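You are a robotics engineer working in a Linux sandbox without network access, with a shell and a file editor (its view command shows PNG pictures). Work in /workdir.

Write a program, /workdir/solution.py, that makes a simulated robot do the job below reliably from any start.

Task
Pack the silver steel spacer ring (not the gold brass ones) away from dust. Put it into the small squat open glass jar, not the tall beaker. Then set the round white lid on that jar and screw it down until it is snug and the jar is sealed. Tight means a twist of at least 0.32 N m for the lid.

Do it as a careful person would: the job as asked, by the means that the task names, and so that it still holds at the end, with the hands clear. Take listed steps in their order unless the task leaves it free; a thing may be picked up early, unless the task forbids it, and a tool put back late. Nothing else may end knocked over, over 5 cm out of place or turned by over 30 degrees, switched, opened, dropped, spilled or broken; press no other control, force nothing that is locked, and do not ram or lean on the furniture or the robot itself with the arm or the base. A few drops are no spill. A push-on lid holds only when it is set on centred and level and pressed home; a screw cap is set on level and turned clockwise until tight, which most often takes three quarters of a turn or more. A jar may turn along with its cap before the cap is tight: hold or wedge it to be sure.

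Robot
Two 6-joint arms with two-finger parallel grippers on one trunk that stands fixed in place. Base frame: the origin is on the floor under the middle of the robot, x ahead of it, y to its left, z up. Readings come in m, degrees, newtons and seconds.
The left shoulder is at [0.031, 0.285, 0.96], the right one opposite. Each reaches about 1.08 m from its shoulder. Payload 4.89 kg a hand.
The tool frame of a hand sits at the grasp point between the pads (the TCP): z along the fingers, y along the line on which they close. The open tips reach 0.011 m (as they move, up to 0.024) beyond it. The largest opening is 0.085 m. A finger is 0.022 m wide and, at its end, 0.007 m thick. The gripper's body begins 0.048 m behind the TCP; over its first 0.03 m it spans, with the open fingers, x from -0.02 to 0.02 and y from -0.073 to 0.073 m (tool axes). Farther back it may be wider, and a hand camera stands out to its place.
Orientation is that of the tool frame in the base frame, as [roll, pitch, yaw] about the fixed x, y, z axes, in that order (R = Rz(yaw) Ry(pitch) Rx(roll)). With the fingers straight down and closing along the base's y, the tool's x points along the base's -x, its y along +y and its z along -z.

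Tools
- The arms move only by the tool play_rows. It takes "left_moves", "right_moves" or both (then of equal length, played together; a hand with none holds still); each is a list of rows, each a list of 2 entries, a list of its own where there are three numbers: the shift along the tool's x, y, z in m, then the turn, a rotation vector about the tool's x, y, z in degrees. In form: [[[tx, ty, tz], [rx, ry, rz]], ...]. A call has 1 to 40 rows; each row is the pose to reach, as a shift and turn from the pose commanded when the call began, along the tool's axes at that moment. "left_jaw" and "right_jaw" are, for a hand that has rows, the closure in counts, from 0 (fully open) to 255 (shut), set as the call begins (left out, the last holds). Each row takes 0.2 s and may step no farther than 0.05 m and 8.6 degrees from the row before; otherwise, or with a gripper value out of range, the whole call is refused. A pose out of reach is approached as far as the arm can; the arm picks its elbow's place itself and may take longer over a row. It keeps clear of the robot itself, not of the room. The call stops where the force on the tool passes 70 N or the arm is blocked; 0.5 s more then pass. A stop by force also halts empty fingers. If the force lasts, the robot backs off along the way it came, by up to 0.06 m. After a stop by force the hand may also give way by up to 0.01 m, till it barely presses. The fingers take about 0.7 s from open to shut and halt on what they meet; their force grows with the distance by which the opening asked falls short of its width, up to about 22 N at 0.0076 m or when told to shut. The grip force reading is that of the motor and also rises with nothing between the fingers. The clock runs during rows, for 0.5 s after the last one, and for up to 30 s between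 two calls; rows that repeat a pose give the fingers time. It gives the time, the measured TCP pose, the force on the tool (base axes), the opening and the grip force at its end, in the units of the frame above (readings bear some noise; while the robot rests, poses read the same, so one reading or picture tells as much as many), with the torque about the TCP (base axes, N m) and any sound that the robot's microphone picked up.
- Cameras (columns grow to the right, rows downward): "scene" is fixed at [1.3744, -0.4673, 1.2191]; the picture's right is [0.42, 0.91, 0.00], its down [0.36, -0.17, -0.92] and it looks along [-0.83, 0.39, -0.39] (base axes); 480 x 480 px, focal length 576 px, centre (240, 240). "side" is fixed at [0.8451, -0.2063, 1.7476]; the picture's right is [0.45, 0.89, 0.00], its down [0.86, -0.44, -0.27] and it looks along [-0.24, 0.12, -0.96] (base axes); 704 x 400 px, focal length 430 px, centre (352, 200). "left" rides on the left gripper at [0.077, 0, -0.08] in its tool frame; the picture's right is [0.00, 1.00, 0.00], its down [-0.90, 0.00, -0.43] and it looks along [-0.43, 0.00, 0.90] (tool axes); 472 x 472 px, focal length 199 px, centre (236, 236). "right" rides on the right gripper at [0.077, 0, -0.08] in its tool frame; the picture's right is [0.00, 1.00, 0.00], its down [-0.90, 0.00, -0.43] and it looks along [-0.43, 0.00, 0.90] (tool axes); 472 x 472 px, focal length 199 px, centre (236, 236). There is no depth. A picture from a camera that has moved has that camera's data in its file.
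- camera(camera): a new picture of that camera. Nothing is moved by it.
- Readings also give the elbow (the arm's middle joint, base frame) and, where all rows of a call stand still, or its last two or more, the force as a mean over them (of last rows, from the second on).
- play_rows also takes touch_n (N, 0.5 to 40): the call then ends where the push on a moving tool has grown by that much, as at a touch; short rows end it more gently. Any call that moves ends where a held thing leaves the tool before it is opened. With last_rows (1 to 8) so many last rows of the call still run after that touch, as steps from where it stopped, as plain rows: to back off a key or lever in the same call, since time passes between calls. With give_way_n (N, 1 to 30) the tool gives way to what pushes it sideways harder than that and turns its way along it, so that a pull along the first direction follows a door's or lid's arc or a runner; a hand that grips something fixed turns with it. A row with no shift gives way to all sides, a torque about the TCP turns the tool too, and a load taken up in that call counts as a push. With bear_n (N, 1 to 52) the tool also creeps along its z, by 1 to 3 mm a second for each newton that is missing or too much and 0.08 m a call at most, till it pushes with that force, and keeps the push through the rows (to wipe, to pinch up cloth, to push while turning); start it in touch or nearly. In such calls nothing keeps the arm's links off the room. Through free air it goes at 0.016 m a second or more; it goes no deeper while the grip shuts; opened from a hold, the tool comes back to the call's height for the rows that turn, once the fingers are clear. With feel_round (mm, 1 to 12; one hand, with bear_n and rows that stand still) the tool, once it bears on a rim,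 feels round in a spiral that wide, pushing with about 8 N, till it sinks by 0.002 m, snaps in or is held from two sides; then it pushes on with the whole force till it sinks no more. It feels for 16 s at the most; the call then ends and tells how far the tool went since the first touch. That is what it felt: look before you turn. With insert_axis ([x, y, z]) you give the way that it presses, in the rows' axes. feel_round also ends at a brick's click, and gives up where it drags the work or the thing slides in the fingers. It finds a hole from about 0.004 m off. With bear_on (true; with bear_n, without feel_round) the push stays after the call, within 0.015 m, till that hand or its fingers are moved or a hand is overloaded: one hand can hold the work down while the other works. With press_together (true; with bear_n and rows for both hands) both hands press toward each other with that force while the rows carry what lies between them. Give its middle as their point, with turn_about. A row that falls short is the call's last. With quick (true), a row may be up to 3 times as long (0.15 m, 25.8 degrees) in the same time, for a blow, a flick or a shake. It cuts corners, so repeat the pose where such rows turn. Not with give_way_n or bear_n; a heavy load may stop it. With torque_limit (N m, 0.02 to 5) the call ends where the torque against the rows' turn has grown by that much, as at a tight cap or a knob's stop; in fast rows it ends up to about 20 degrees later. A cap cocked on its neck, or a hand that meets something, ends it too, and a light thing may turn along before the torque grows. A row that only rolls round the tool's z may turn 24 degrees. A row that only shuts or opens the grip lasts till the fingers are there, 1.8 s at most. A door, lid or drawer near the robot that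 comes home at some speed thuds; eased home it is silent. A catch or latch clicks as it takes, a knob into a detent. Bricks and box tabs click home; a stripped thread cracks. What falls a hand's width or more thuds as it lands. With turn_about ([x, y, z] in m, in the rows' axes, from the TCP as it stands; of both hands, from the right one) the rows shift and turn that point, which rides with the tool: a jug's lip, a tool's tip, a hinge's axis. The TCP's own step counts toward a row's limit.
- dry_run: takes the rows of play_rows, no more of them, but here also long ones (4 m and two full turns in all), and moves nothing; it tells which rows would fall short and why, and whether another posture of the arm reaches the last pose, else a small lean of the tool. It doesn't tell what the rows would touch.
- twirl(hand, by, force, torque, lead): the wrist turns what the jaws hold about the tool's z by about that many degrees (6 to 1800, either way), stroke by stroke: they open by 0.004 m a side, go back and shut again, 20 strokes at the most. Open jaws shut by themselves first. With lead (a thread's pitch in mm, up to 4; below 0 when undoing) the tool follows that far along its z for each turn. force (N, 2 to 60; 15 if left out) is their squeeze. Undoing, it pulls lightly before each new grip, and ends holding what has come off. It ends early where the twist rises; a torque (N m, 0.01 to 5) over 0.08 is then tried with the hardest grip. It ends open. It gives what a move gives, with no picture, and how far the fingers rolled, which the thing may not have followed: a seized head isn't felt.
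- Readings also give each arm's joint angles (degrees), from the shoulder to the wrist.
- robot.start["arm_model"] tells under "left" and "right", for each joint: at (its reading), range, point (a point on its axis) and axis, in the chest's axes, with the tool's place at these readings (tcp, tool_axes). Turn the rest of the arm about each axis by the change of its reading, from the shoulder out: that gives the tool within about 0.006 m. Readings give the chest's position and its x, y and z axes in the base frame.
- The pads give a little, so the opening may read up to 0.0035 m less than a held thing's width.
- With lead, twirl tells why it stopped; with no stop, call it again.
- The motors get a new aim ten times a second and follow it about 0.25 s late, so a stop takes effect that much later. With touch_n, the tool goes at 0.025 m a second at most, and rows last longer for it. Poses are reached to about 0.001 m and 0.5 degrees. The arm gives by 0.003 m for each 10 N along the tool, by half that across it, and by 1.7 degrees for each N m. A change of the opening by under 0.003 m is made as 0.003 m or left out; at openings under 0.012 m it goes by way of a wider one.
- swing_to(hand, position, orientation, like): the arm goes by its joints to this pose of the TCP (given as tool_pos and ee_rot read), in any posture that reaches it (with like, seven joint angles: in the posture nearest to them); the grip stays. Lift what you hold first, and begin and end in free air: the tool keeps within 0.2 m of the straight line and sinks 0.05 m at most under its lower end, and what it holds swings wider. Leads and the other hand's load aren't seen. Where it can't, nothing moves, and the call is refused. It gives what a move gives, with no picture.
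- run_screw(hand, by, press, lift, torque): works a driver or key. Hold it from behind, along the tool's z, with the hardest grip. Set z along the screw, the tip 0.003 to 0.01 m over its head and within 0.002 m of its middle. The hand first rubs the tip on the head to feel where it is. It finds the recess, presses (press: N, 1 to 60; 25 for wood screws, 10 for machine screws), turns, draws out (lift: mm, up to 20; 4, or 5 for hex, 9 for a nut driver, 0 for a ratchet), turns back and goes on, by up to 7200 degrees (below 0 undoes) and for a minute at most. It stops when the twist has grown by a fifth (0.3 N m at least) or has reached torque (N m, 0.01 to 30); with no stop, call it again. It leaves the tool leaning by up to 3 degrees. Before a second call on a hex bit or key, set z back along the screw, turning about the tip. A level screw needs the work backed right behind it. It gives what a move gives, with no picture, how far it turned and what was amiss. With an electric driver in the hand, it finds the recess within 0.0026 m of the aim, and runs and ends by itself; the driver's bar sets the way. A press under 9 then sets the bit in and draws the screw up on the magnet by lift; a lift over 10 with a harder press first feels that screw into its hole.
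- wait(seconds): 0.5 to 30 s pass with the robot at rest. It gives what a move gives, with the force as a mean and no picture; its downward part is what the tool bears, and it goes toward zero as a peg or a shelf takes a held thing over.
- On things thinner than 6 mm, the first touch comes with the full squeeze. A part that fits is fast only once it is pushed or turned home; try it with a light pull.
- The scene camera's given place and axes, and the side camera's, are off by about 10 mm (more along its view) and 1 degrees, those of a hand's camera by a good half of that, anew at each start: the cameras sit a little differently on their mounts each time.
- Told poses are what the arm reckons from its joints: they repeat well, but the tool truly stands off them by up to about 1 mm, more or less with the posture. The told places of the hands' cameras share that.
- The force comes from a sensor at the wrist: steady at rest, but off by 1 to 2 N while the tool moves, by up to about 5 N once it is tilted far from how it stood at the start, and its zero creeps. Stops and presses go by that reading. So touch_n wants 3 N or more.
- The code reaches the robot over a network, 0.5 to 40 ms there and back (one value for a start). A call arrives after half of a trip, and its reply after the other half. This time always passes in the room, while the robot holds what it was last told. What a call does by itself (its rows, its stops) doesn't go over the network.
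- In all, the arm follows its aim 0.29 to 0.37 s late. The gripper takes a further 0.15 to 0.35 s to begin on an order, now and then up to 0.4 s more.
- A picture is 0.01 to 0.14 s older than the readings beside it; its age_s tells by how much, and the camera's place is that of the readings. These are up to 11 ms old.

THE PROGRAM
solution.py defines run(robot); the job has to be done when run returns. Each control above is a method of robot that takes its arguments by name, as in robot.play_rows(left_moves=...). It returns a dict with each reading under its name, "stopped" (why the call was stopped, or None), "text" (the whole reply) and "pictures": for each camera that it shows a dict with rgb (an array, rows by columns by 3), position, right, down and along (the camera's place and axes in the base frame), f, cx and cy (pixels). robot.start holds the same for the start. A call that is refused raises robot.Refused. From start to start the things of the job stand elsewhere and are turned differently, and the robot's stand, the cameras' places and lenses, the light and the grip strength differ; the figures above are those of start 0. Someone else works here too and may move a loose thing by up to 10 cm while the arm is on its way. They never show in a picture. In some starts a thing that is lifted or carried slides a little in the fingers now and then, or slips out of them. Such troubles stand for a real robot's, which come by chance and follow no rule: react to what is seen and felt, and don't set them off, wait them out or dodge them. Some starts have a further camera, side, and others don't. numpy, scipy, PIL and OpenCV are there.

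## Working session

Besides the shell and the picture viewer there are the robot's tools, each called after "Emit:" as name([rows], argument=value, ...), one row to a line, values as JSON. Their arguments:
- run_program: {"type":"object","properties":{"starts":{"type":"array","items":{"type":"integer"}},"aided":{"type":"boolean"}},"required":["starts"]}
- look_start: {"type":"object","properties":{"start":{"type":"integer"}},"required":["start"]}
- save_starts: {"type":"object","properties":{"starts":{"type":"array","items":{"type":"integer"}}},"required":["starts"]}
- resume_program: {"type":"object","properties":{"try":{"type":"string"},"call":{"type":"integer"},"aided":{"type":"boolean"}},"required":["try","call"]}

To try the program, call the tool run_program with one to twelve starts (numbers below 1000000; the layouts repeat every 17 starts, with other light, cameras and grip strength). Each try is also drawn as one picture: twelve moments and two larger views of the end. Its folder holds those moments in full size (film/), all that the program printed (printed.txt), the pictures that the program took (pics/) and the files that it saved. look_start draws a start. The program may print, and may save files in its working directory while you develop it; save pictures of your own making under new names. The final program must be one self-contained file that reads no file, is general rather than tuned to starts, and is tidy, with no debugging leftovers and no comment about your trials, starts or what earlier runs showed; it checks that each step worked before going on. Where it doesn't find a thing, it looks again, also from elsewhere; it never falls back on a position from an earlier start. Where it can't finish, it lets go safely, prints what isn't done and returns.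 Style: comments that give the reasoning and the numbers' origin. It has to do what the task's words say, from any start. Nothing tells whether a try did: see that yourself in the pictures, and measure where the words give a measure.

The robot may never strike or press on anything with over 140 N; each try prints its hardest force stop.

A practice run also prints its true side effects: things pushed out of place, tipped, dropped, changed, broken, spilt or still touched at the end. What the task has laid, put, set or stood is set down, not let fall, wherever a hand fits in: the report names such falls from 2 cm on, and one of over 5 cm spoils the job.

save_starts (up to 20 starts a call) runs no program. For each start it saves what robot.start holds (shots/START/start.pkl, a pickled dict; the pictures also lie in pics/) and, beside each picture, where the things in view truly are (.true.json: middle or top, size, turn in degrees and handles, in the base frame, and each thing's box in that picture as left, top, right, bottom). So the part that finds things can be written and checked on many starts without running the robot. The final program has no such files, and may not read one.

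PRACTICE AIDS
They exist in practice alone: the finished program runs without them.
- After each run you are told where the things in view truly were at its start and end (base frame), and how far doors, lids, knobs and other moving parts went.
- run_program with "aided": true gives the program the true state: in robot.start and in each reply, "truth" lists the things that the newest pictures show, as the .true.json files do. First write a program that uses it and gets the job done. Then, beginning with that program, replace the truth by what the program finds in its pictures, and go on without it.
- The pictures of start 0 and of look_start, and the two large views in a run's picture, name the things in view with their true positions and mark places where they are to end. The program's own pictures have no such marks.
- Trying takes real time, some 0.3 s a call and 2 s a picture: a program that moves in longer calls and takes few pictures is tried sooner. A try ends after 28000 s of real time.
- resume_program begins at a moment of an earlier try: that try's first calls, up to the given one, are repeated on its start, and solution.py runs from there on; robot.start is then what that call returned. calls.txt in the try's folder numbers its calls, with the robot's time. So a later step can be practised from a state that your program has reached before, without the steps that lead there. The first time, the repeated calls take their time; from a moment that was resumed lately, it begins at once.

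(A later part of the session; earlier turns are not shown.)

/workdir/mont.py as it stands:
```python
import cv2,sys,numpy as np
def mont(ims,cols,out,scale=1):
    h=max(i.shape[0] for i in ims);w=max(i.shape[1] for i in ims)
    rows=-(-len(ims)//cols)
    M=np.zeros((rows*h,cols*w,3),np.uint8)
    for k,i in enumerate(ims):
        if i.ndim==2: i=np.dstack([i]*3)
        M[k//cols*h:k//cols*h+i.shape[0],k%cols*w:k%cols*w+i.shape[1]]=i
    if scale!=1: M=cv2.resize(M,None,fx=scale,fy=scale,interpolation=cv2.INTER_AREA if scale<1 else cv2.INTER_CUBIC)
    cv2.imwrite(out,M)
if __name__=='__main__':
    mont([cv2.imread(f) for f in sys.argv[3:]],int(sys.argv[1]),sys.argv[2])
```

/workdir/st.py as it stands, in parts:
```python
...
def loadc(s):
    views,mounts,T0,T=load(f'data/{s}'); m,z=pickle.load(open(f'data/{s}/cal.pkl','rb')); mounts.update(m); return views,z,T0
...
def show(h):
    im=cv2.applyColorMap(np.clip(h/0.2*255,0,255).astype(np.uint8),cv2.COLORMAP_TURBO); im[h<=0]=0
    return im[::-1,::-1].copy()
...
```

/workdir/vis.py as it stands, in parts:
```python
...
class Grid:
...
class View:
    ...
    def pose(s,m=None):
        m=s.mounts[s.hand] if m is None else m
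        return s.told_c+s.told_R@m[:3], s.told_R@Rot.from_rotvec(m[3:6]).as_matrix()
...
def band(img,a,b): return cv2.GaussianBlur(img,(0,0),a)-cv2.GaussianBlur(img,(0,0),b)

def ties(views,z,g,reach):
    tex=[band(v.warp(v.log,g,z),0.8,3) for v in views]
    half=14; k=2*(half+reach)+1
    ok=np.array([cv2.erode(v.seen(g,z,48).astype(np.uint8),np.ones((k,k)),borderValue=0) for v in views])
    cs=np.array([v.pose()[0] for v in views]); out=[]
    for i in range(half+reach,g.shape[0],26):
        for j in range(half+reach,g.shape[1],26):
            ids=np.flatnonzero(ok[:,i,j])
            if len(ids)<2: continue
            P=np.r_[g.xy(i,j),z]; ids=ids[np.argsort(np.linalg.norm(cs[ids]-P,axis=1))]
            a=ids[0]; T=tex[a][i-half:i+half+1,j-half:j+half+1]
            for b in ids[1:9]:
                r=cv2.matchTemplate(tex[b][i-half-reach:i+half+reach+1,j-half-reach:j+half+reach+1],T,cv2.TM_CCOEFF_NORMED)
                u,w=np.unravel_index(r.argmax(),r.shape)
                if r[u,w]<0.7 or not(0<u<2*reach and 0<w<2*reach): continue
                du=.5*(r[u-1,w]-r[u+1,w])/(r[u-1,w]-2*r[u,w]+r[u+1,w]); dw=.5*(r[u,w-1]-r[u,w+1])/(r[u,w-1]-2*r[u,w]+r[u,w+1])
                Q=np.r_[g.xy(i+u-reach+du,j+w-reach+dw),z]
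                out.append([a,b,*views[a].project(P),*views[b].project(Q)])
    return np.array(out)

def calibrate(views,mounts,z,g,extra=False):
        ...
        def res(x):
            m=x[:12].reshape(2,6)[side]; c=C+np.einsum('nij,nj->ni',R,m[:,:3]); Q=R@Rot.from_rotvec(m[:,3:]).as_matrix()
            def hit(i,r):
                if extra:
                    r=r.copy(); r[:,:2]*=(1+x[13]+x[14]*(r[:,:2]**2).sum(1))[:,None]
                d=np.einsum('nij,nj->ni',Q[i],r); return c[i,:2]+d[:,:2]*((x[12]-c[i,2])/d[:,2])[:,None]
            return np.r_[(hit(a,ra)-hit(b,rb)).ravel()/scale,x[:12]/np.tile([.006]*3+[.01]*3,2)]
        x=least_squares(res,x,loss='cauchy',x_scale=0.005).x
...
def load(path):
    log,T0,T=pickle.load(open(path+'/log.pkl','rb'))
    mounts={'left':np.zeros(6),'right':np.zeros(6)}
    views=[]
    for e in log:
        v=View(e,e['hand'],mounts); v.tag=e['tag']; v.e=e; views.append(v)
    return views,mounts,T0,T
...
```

```bash
cd /workdir; for d in runs/010_start*; do s=${d##*start}; ln -sfn ../$d data/$s; done; cat > cal2.py <<'EOF'
from vis import *
import io,contextlib
for s in (17,18,22,23,25,28):
    views,mounts,T0,T=load(f'data/{s}')
    g=Grid(0.1,1.25,-0.9,1.0,0.002)
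    for sv in ([v for v in views if v.tag=='first'],views):
        with contextlib.redirect_stdout(io.StringIO()): z=calibrate(sv,mounts,0.76,g)
        print(s,round(z,4),np.round(np.r_[mounts['left'],mounts['right']]*1000,1))
    pickle.dump((mounts,z),open(f'data/{s}/cal.pkl','wb'))
EOF
python3 cal2.py
cat > st2.py <<'EOF'
from st import *
def depth(v,others,z0,top=0.24):
    c=v.pose()[0]; size=v.log.shape[::-1]; size=(size[0],396)
    a=v.tex[:396]; blur=lambda x:cv2.blur(x,(5,5))
    aa=blur(a*a)+0.02**2
    top=min(top,c[2]-z0-0.09)
    zs=c[2]-1/np.linspace(1/(c[2]-z0),1/(c[2]-z0-top),int(199*0.05*(1/(c[2]-z0-top)-1/(c[2]-z0))/0.8)+2)
    S=[]
    for z in zs:
        Hi=np.linalg.inv(v.H(z)); num=0; n=0
        for o in others:
            H=o.H(z)@Hi
            b=cv2.warpPerspective(o.tex,H,size,flags=cv2.WARP_INVERSE_MAP|cv2.INTER_LINEAR)
            m=cv2.warpPerspective(o.mask,H,size,flags=cv2.WARP_INVERSE_MAP|cv2.INTER_NEAREST)
            num=num+m*2*blur(a*b)/(aa+blur(b*b)); n=n+m
        S.append(num/np.maximum(n,2))
    S=np.array(S); k=S.argmax(0); best=S.max(0)
    return zs[k],best,S[0]
if __name__=='__main__':
  ims=[]
  for s,tag in((22,'steel spacer0.99'),(22,'steel spacer0.93'),(25,'steel spacer0.99'),(28,'crystal jar0.99')):
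    views,z,T0=loadc(s); sv=[v for v in views if v.tag==tag]
    for v in sv: v.tex=band(v.log,0.7,2.5)
    for i in(2,6):
        v=sv[i]; t=time.time(); Z,best,flat=depth(v,[sv[j] for j in(i-2,i-1,i+1,i+2)],z); print(time.time()-t)
        ok=(best>0.5)&(v.mask[:396]>0)
        ims+=[v.rgb[:396,:,::-1],show(np.where(ok,np.where(best-flat>0.15,Z-z,0)+0.002,0))[::-1,::-1]]
  mont(ims,4,'v/m.png')
EOF
python3 st2.py
```

```text
17 0.7505 [  7.4  -5.3   0.4  -3.3  -3.    7.8   3.1  -2.1  17.    1.4 -18.5   2.7]
17 0.7581 [  7.   -2.7  -4.   -3.2  -0.7   3.    1.6   1.9   7.6   2.5 -13.1  -4.6]Traceback (most recent call last):
  File "/workdir/cal2.py", line 7, in <module>
    with contextlib.redirect_stdout(io.StringIO()): z=calibrate(sv,mounts,0.76,g)
                                                      ~~~~~~~~~^^^^^^^^^^^^^^^^^^
  File "/workdir/vis.py", line 72, in calibrate
    t=ties(views,x[12],g,reach); a,b=t[:,0].astype(int),t[:,1].astype(int)
                                     ~^^^^^
IndexError: too many indices for array: array is 1-dimensional, but 2 were indexed
Traceback (most recent call last):
  File "/workdir/st2.py", line 22, in <module>
    views,z,T0=loadc(s); sv=[v for v in views if v.tag==tag]
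               ~~~~~^^^
  File "/workdir/st.py", line 3, in loadc
    views,mounts,T0,T=load(f'data/{s}'); m,z=pickle.load(open(f'data/{s}/cal.pkl','rb')); mounts.update(m); return views,z,T0
                                                         ~~~~^^^^^^^^^^^^^^^^^^^^^^^^^^
FileNotFoundError: [Errno 2] No such file or directory: 'data/22/cal.pkl'
```

View /workdir/v/m.png

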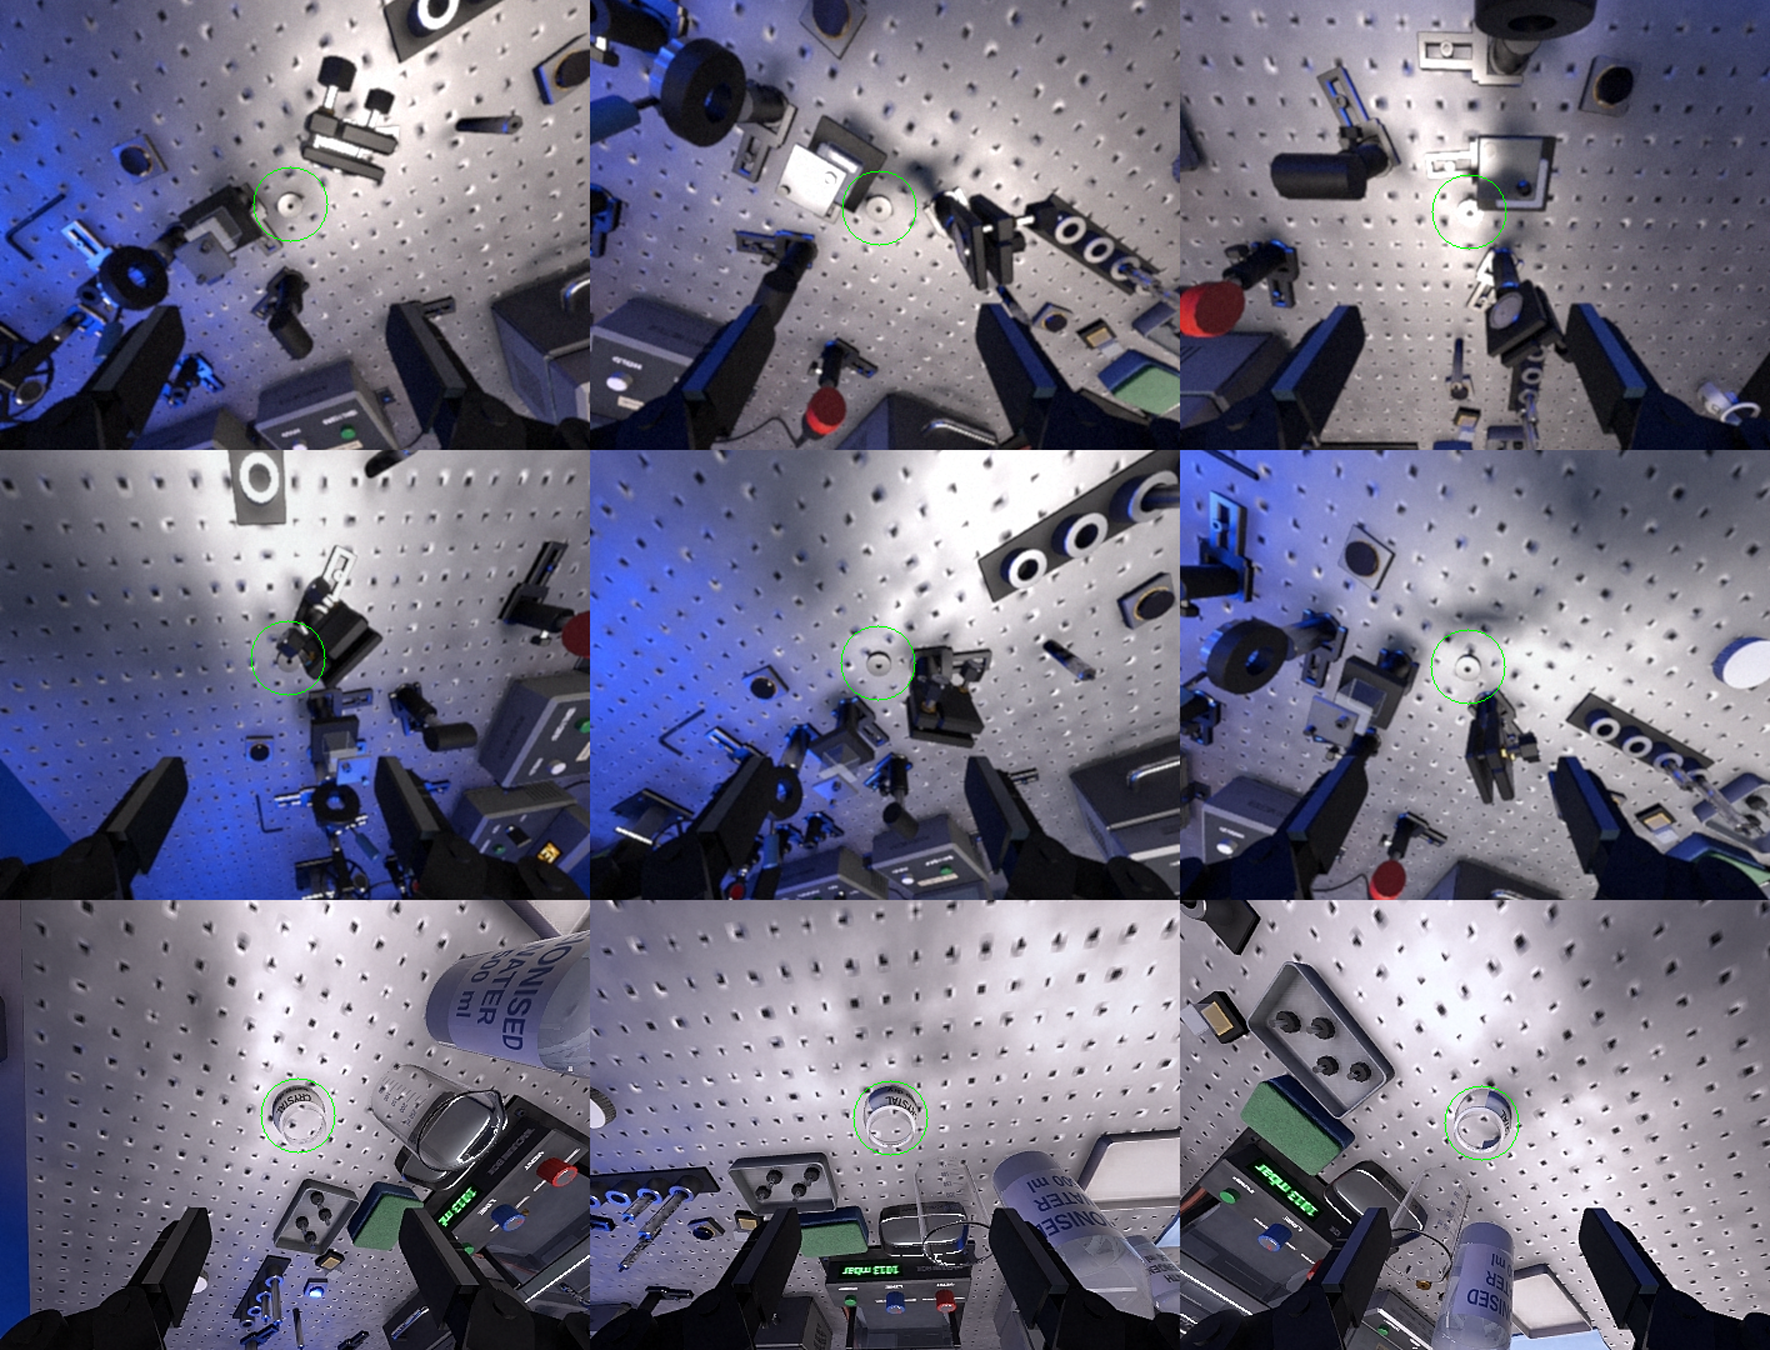

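```bash
cd /workdir; sed -i 's/v.seen(g,z,48)/v.seen(g,z,58)/; s/t=ties(views,x\[12\],g,reach); /t=ties(views,x[12],g,reach)\n        if len(t)<10: break\n        /; s/x\[:12\]\/np.tile(\[.006\]\*3+\[.01\]\*3,2)\]/x[:12]\/np.tile([.006]*3+[.01]*3,2),(x[12]-z)\/0.002]/' vis.py; python3 cal2.py && python3 st2.py >/dev/null
```

```text
17 0.752 [  7.2  -4.8   0.8  -2.7  -2.4   6.1   2.6  -0.8  14.2   2.1 -16.2  -0.6]
17 0.7581 [  6.9  -2.7  -3.8  -3.   -0.4   1.9   1.6   1.7   7.7   2.  -13.4  -4.3]
18 0.7637 [ -4.    5.4  -2.1 -10.8   1.4   5.3  -0.5   2.9  -5.2  -2.9   1.4   4.3]
18 0.7613 [ -3.8   3.7   0.9 -11.3   1.9   4.3  -1.3   1.2  -4.6  -4.6   2.8   2.8]
22 0.7607 [ -5.1   1.1  -3.    7.9 -10.6  -3.6   3.8   0.3   3.2  12.9  -3.7   6.3]
22 0.755 [ -4.9  -2.1   4.    7.2 -11.7  -2.    4.3  -2.7   9.7  13.2  -4.9   7.8]
23 0.7601 [ 0.   0.  -0.   0.   0.   0.   3.1  4.6  2.2 11.6  4.2  2.7]
23 0.7603 [-5.1  2.9 -4.5 -1.8 -1.   6.9  5.4  6.  -5.2 11.3  1.9 -1.6]
25 0.7433 [-3.1 -9.6 23.6  7.2  8.2 -1.4 -2.7 -9.2  7.5 -1.3  3.7  3.4]
25 0.7601 [ -3.1  -2.4   8.5   7.2   8.7  -3.5   2.   -2.5  -7.2  -2.8 -24.   64.3]
28 1.0788 [  0.3  33.9 107.9   0.1   0.    0.   -0.   34.2 107.6   0.5   0.3  -0. ]
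28 1.0654 [  0.1  28.3 119.8  -0.3   0.1   0.1  -0.2  30.5 114.7   1.8   0.8  -0.1]
```

View /workdir/v/m.png

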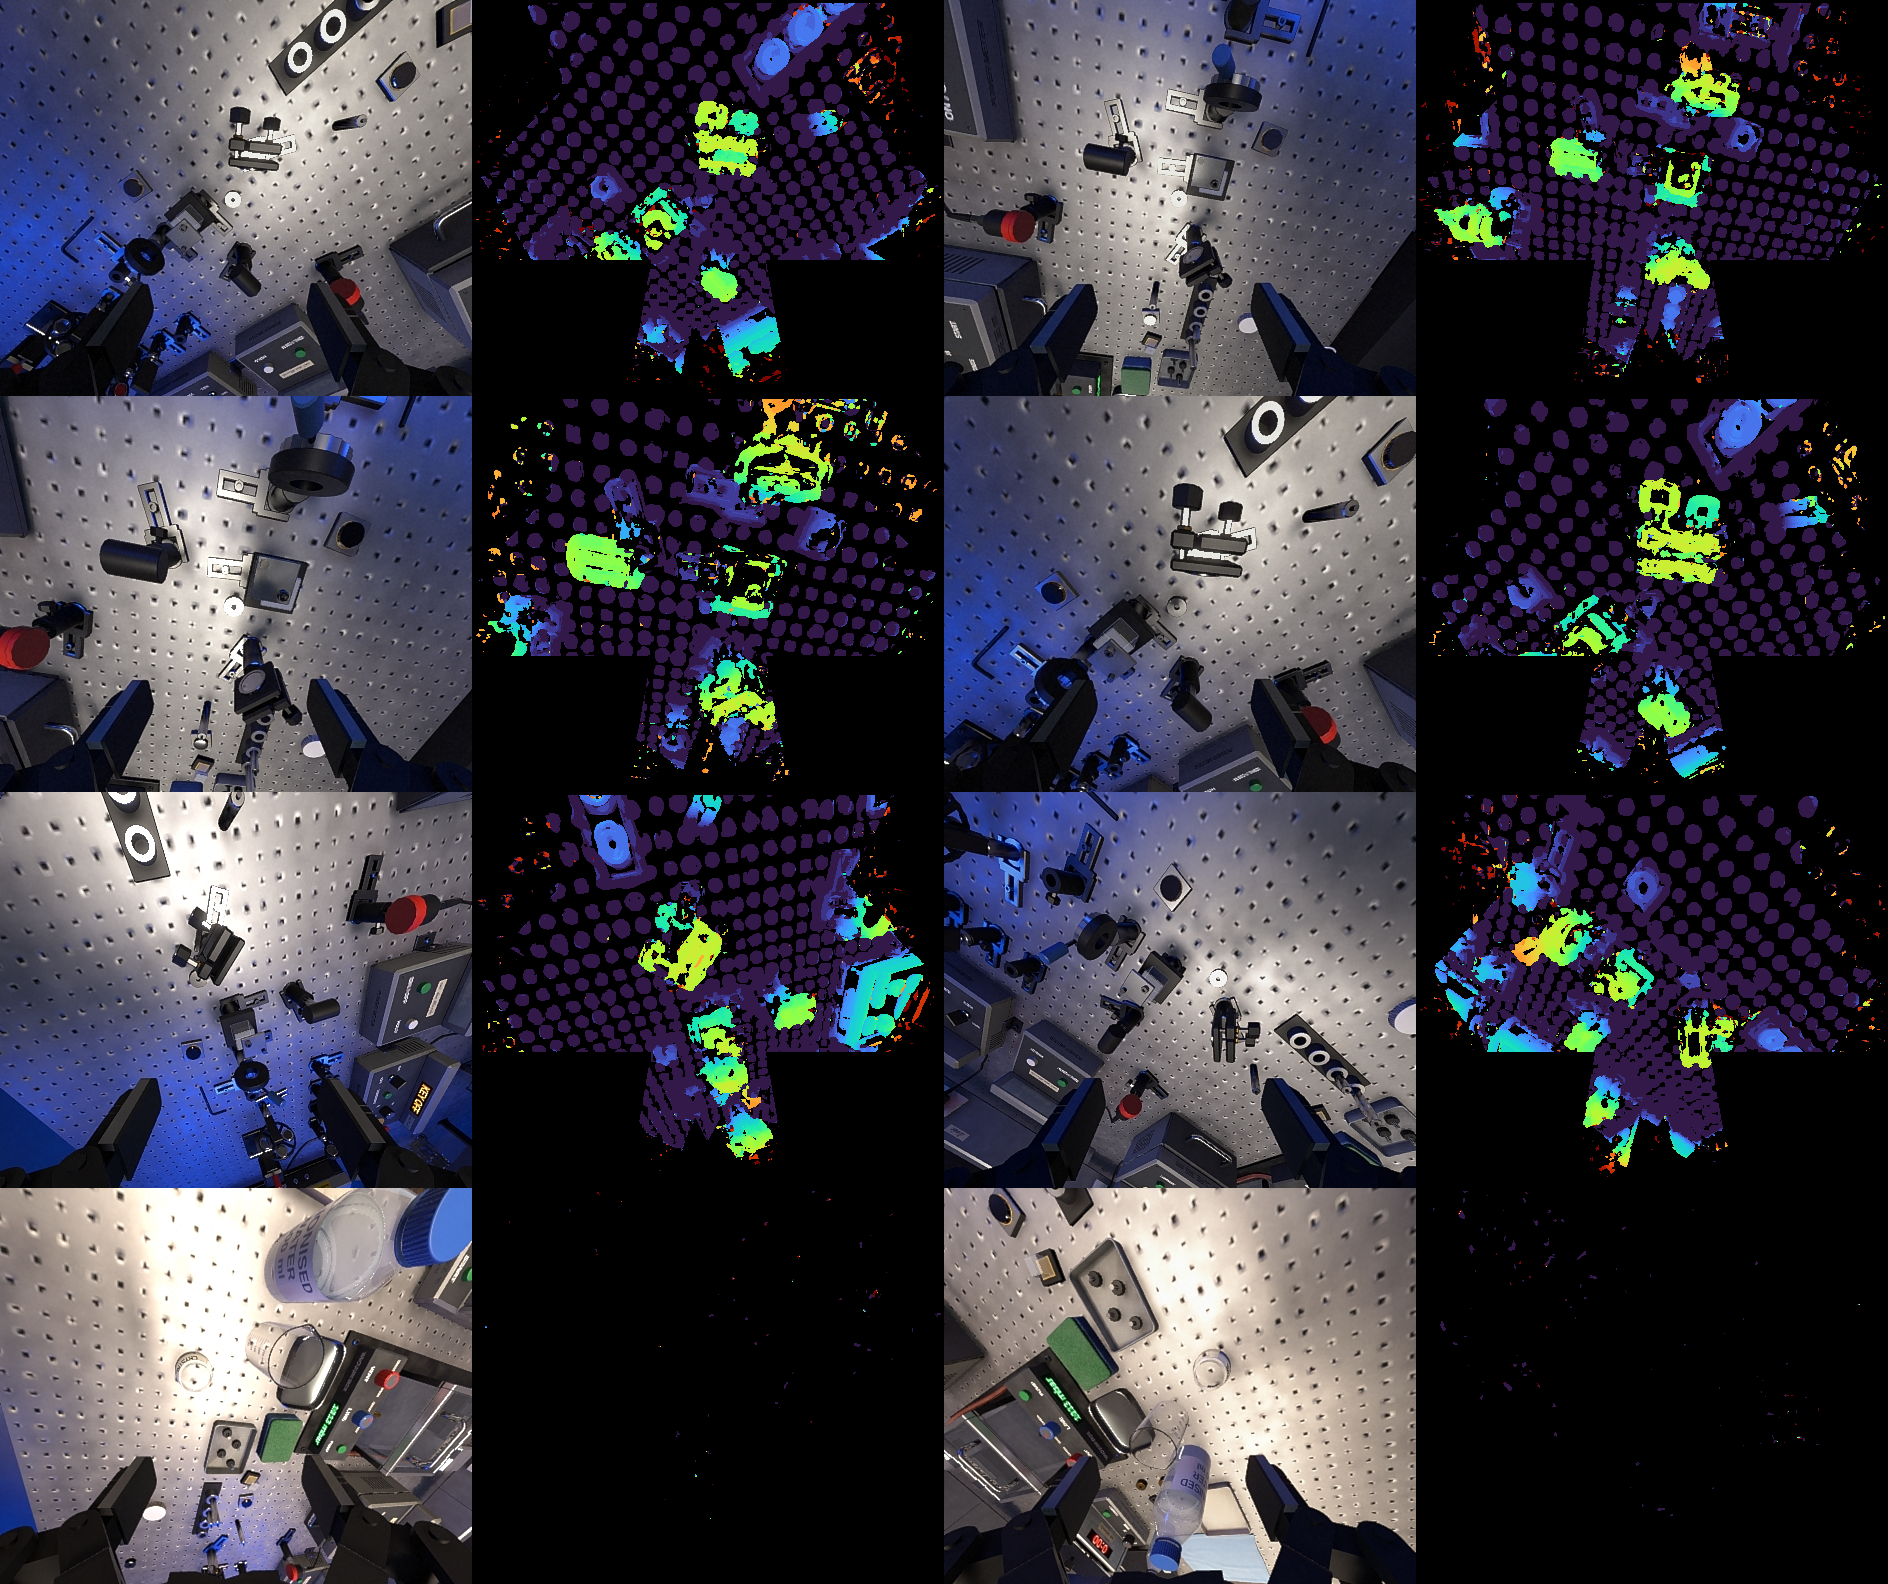

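```bash
cd /workdir && ls && cat exlib.py && cat vis.py
```

```text
cal2.py
cal_all.py
data
exlib.py
mont.py
pics
runs
shots
solution.py
st.py
st2.py
start0
v
vis.py
import numpy as np, pickle, time
from scipy.spatial.transform import Rotation as Rot
np.set_printoptions(precision=4,suppress=True,linewidth=200)
def pose(r,h):
    return np.array(r[h+'_tool_pos']), Rot.from_euler('xyz',r[h+'_ee_rot'],degrees=True).as_matrix()
def down(yaw,tilt=0,spin=0):
    return Rot.from_euler('ZYZ',[yaw,-tilt,spin],degrees=True).as_matrix()@np.diag([-1.,1,-1])
def truth(r):
    out={}
    for t in r['truth']:
        if t['name']=='lid' and t['size'][0]<0.04: continue
        out[t['name']]=t
    return out
class B:
    def __init__(s,robot): s.r=robot; s.last=robot.start; s.log=[]
    def rep(s,h,tag=''):
        L=s.last
        print(tag,h,'t',L['time'],'p',L[h+'_tool_pos'],L[h+'_ee_rot'],'F',L[h+'_ft_force'],'T',L[h+'_ft_torque'],'w',L[h+'_width'],L[h+'_grip_force'],[l[:170] for l in L['text'].split('\n') if not l.startswith(('left','right','chest','time'))])
    def move(s,h,p,R,step=0.04,hold=0,rot=8,**kw):
        p0,R0=pose(s.last,h)
        d=R0.T@(np.array(p)-p0); w=Rot.from_matrix(R0.T@R).as_rotvec(degrees=True)
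        n=int(max(1,np.ceil(np.linalg.norm(d)/step),np.ceil(np.linalg.norm(w)/rot)))
        rows=[[list(d*k/n),list(w*k/n)] for k in range(1,n+1)]
        rows+=[rows[-1]]*hold
        s.last=s.r.play_rows(**{h+'_moves':rows},**kw)
        s.rep(h,'move '+str(np.round(p,4)))
        return s.last
    def spin(s,h,deg,step=8,dz=0,**kw):
        n=int(np.ceil(abs(deg)/step))
        s.last=s.r.play_rows(**{h+'_moves':[[[0,0,dz*k/n],[0,0,deg*k/n]] for k in range(1,n+1)]},**kw); s.rep(h,'spin %d'%deg)
    def jaw(s,h,c,n=1):
        s.last=s.r.play_rows(**{h+'_moves':[[[0,0,0],[0,0,0]]]*n,h+'_jaw':c}); s.rep(h,'jaw %d'%c)
    def shot(s,c,show=()):
        r=s.r.camera(camera=c); 
        s.log.append((c,dict(r['pictures'][c]),pose(s.last,c) if c in('left','right') else None,r.get('truth')))
        if 'truth' in r:
            print('   TRUTH',[(n,t['centre'],t['yaw'],t['tilt']) for n,t in truth(r).items() if n in ('lid','crystal jar')])
        return r
def ik(h,p,R,flip=1):
    s=1 if h=='right' else -1
    z=R[:,2]; W=np.array(p)-0.242*z-np.array([0.06,-0.42*s,0.96])
    psi=np.arctan2(W[1],W[0])-np.arcsin(s*0.134/np.hypot(W[0],W[1]))
    f=np.array([np.cos(psi),np.sin(psi),0]); n=np.array([-f[1],f[0],0])
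    q6=flip*np.arccos(s*z@n); pp=np.arctan2(-flip*z@f,-flip*z[2])
    d5=f*np.cos(pp)-np.array([0,0,np.sin(pp)])
    w=W-0.1*d5; a,u=w@f,w[2]
    c=(a*a+u*u-.425**2-.392**2)/(2*.425*.392)
    if abs(c)>1: return None
    q4=np.arccos(c); q2=np.arctan2(a,u)-np.arctan2(.392*np.sin(q4),.425+.392*c)
    q5=(np.degrees(q2+q4-pp)+76)%360-76
    q7=s*np.arctan2(np.cross(z,-d5)@R[:,0],-d5@R[:,0])
    q=np.degrees([s*psi,q2,0,q4,0,q6,q7]); q[4]=q5
    return q
def swing(b,h,p,R,flip):
    q=ik(h,p,R,flip); print('want',q)
    b.last=b.r.swing_to(hand=h,position=list(p),orientation=list(Rot.from_matrix(R).as_euler('xyz',degrees=True)),like=list(q)); b.rep(h,'swing'); print(b.last[h+'_joint angles'])
import numpy as np, cv2, pickle, time, glob
from scipy.spatial.transform import Rotation as Rot
from scipy.optimize import least_squares
from mont import mont
np.set_printoptions(precision=4,suppress=True,linewidth=200)

class Grid:
    def __init__(s,x0,x1,y0,y1,cell):
        s.x0,s.y0,s.cell=x0,y0,cell
        s.shape=(int(round((x1-x0)/cell))+1,int(round((y1-y0)/cell))+1)
    def xy(s,i,j): return np.stack([s.x0+s.cell*np.asarray(i),s.y0+s.cell*np.asarray(j)],-1)
    def ij(s,p): 
        p=np.asarray(p); return np.rint((p[...,0]-s.x0)/s.cell).astype(int),np.rint((p[...,1]-s.y0)/s.cell).astype(int)
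def around(c,r,cell): return Grid(c[0]-r,c[0]+r,c[1]-r,c[1]+r,cell)

class View:
    def __init__(s,pic,hand,mounts):
        s.hand=hand; s.mounts=mounts; s.rgb=pic['rgb']
        s.told_c=np.array(pic['position']); s.told_R=np.column_stack([pic['right'],pic['down'],pic['along']])
        s.K=np.array([[pic['f'],0,pic['cx']-.5],[0,pic['f'],pic['cy']-.5],[0,0,1]])
        s.log=np.log(s.rgb.astype(np.float32).mean(2)+12)
        m=np.zeros(s.log.shape,np.uint8); m[3:260,3:-3]=1
        cv2.fillPoly(m,[np.array([[180,255],[292,255],[305,330],[320,392],[152,392],[167,330]])],1)
        s.mask=m
    def pose(s,m=None):
        m=s.mounts[s.hand] if m is None else m
        return s.told_c+s.told_R@m[:3], s.told_R@Rot.from_rotvec(m[3:6]).as_matrix()
    def project(s,P):
        c,R=s.pose(); q=(np.asarray(P)-c)@R@s.K.T
        return q[...,:2]/np.maximum(q[...,2:],1e-6)
    def H(s,z):
        c,R=s.pose()
        return s.K@R.T@np.array([[1,0,-c[0]],[0,1,-c[1]],[0,0,z-c[2]]])
    def ground(s,uv,z):
        q=np.c_[uv,np.ones(len(uv))]@np.linalg.inv(s.H(z)).T; return q[:,:2]/q[:,2:]
    def warp(s,img,g,z,interp=cv2.INTER_LINEAR):
        H=s.H(z)@np.array([[0,g.cell,g.x0],[g.cell,0,g.y0],[0,0,1]])
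        return cv2.warpPerspective(img,H,g.shape[::-1],flags=interp|cv2.WARP_INVERSE_MAP,borderMode=cv2.BORDER_REPLICATE)
    def seen(s,g,z,slant=55):
        c,R=s.pose(); x=g.x0+g.cell*np.arange(g.shape[0])-c[0]; y=g.y0+g.cell*np.arange(g.shape[1])-c[1]
        near=x[:,None]**2+y[None]**2<((c[2]-z)*np.tan(np.radians(slant)))**2
        return (s.warp(s.mask,g,z,cv2.INTER_NEAREST)>0)&near

def band(img,a,b): return cv2.GaussianBlur(img,(0,0),a)-cv2.GaussianBlur(img,(0,0),b)

def ties(views,z,g,reach):
    tex=[band(v.warp(v.log,g,z),0.8,3) for v in views]
    half=14; k=2*(half+reach)+1
    ok=np.array([cv2.erode(v.seen(g,z,58).astype(np.uint8),np.ones((k,k)),borderValue=0) for v in views])
    cs=np.array([v.pose()[0] for v in views]); out=[]
    for i in range(half+reach,g.shape[0],26):
        for j in range(half+reach,g.shape[1],26):
            ids=np.flatnonzero(ok[:,i,j])
            if len(ids)<2: continue
            P=np.r_[g.xy(i,j),z]; ids=ids[np.argsort(np.linalg.norm(cs[ids]-P,axis=1))]
            a=ids[0]; T=tex[a][i-half:i+half+1,j-half:j+half+1]
            for b in ids[1:9]:
                r=cv2.matchTemplate(tex[b][i-half-reach:i+half+reach+1,j-half-reach:j+half+reach+1],T,cv2.TM_CCOEFF_NORMED)
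                u,w=np.unravel_index(r.argmax(),r.shape)
                if r[u,w]<0.7 or not(0<u<2*reach and 0<w<2*reach): continue
                du=.5*(r[u-1,w]-r[u+1,w])/(r[u-1,w]-2*r[u,w]+r[u+1,w]); dw=.5*(r[u,w-1]-r[u,w+1])/(r[u,w-1]-2*r[u,w]+r[u,w+1])
                Q=np.r_[g.xy(i+u-reach+du,j+w-reach+dw),z]
                out.append([a,b,*views[a].project(P),*views[b].project(Q)])
    return np.array(out)

def calibrate(views,mounts,z,g,extra=False):
    C=np.array([v.told_c for v in views]); R=np.array([v.told_R for v in views]); side=np.array([v.hand=='right' for v in views]).astype(int)
    Ki=np.linalg.inv(views[0].K)
    x=np.r_[mounts['left'],mounts['right'],z]
    if extra: x=np.r_[x,0,0]
    for reach,scale in((6,0.003),(4,0.001),(3,0.0005)):
        t=ties(views,x[12],g,reach)
        if len(t)<10: break
        a,b=t[:,0].astype(int),t[:,1].astype(int)
        ra=np.c_[t[:,2:4],np.ones(len(t))]@Ki.T; rb=np.c_[t[:,4:6],np.ones(len(t))]@Ki.T
        def res(x):
            m=x[:12].reshape(2,6)[side]; c=C+np.einsum('nij,nj->ni',R,m[:,:3]); Q=R@Rot.from_rotvec(m[:,3:]).as_matrix()
            def hit(i,r):
                if extra:
                    r=r.copy(); r[:,:2]*=(1+x[13]+x[14]*(r[:,:2]**2).sum(1))[:,None]
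                d=np.einsum('nij,nj->ni',Q[i],r); return c[i,:2]+d[:,:2]*((x[12]-c[i,2])/d[:,2])[:,None]
            return np.r_[(hit(a,ra)-hit(b,rb)).ravel()/scale,x[:12]/np.tile([.006]*3+[.01]*3,2),(x[12]-z)/0.002]
        x=least_squares(res,x,loss='cauchy',x_scale=0.005).x
        mounts['left'],mounts['right']=x[:6],x[6:12]
        print(len(t),'med',np.median(abs(res(x)))*scale*1000,np.round(x*1000,1))
    return x[12]
def load(path):
    log,T0,T=pickle.load(open(path+'/log.pkl','rb'))
    mounts={'left':np.zeros(6),'right':np.zeros(6)}
    views=[]
    for e in log:
        v=View(e,e['hand'],mounts); v.tag=e['tag']; v.e=e; views.append(v)
    return views,mounts,T0,T
if __name__=='__main__':
    ims=[]
    for s in(0,1,5,6,8,11):
        views,mounts,T0,T=load(f'runs/008_start{s}'); sv=[v for v in views if v.tag in('survey',)]
        t=time.time(); g=Grid(0.1,1.25,-0.9,1.0,0.002)
        z=calibrate(sv,mounts,0.76,g); print(s,time.time()-t)
        pickle.dump((mounts,z),open(f'runs/008_start{s}/cal.pkl','wb'))
        if s in(0,5): calibrate(sv,dict(mounts),z,g,True)
        g=Grid(0.1,1.25,-1.0,1.1,0.003); acc=0;n=0
        for v in sv:
            m=v.seen(g,z); acc=acc+v.warp(v.rgb,g,z).astype(float)*m[...,None]; n=n+m
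        im=(acc/np.maximum(n,1)[...,None]).astype(np.uint8)[::-1,::-1,::-1].copy(); ims.append(im)
    mont(ims,2,'v/m.png')
```

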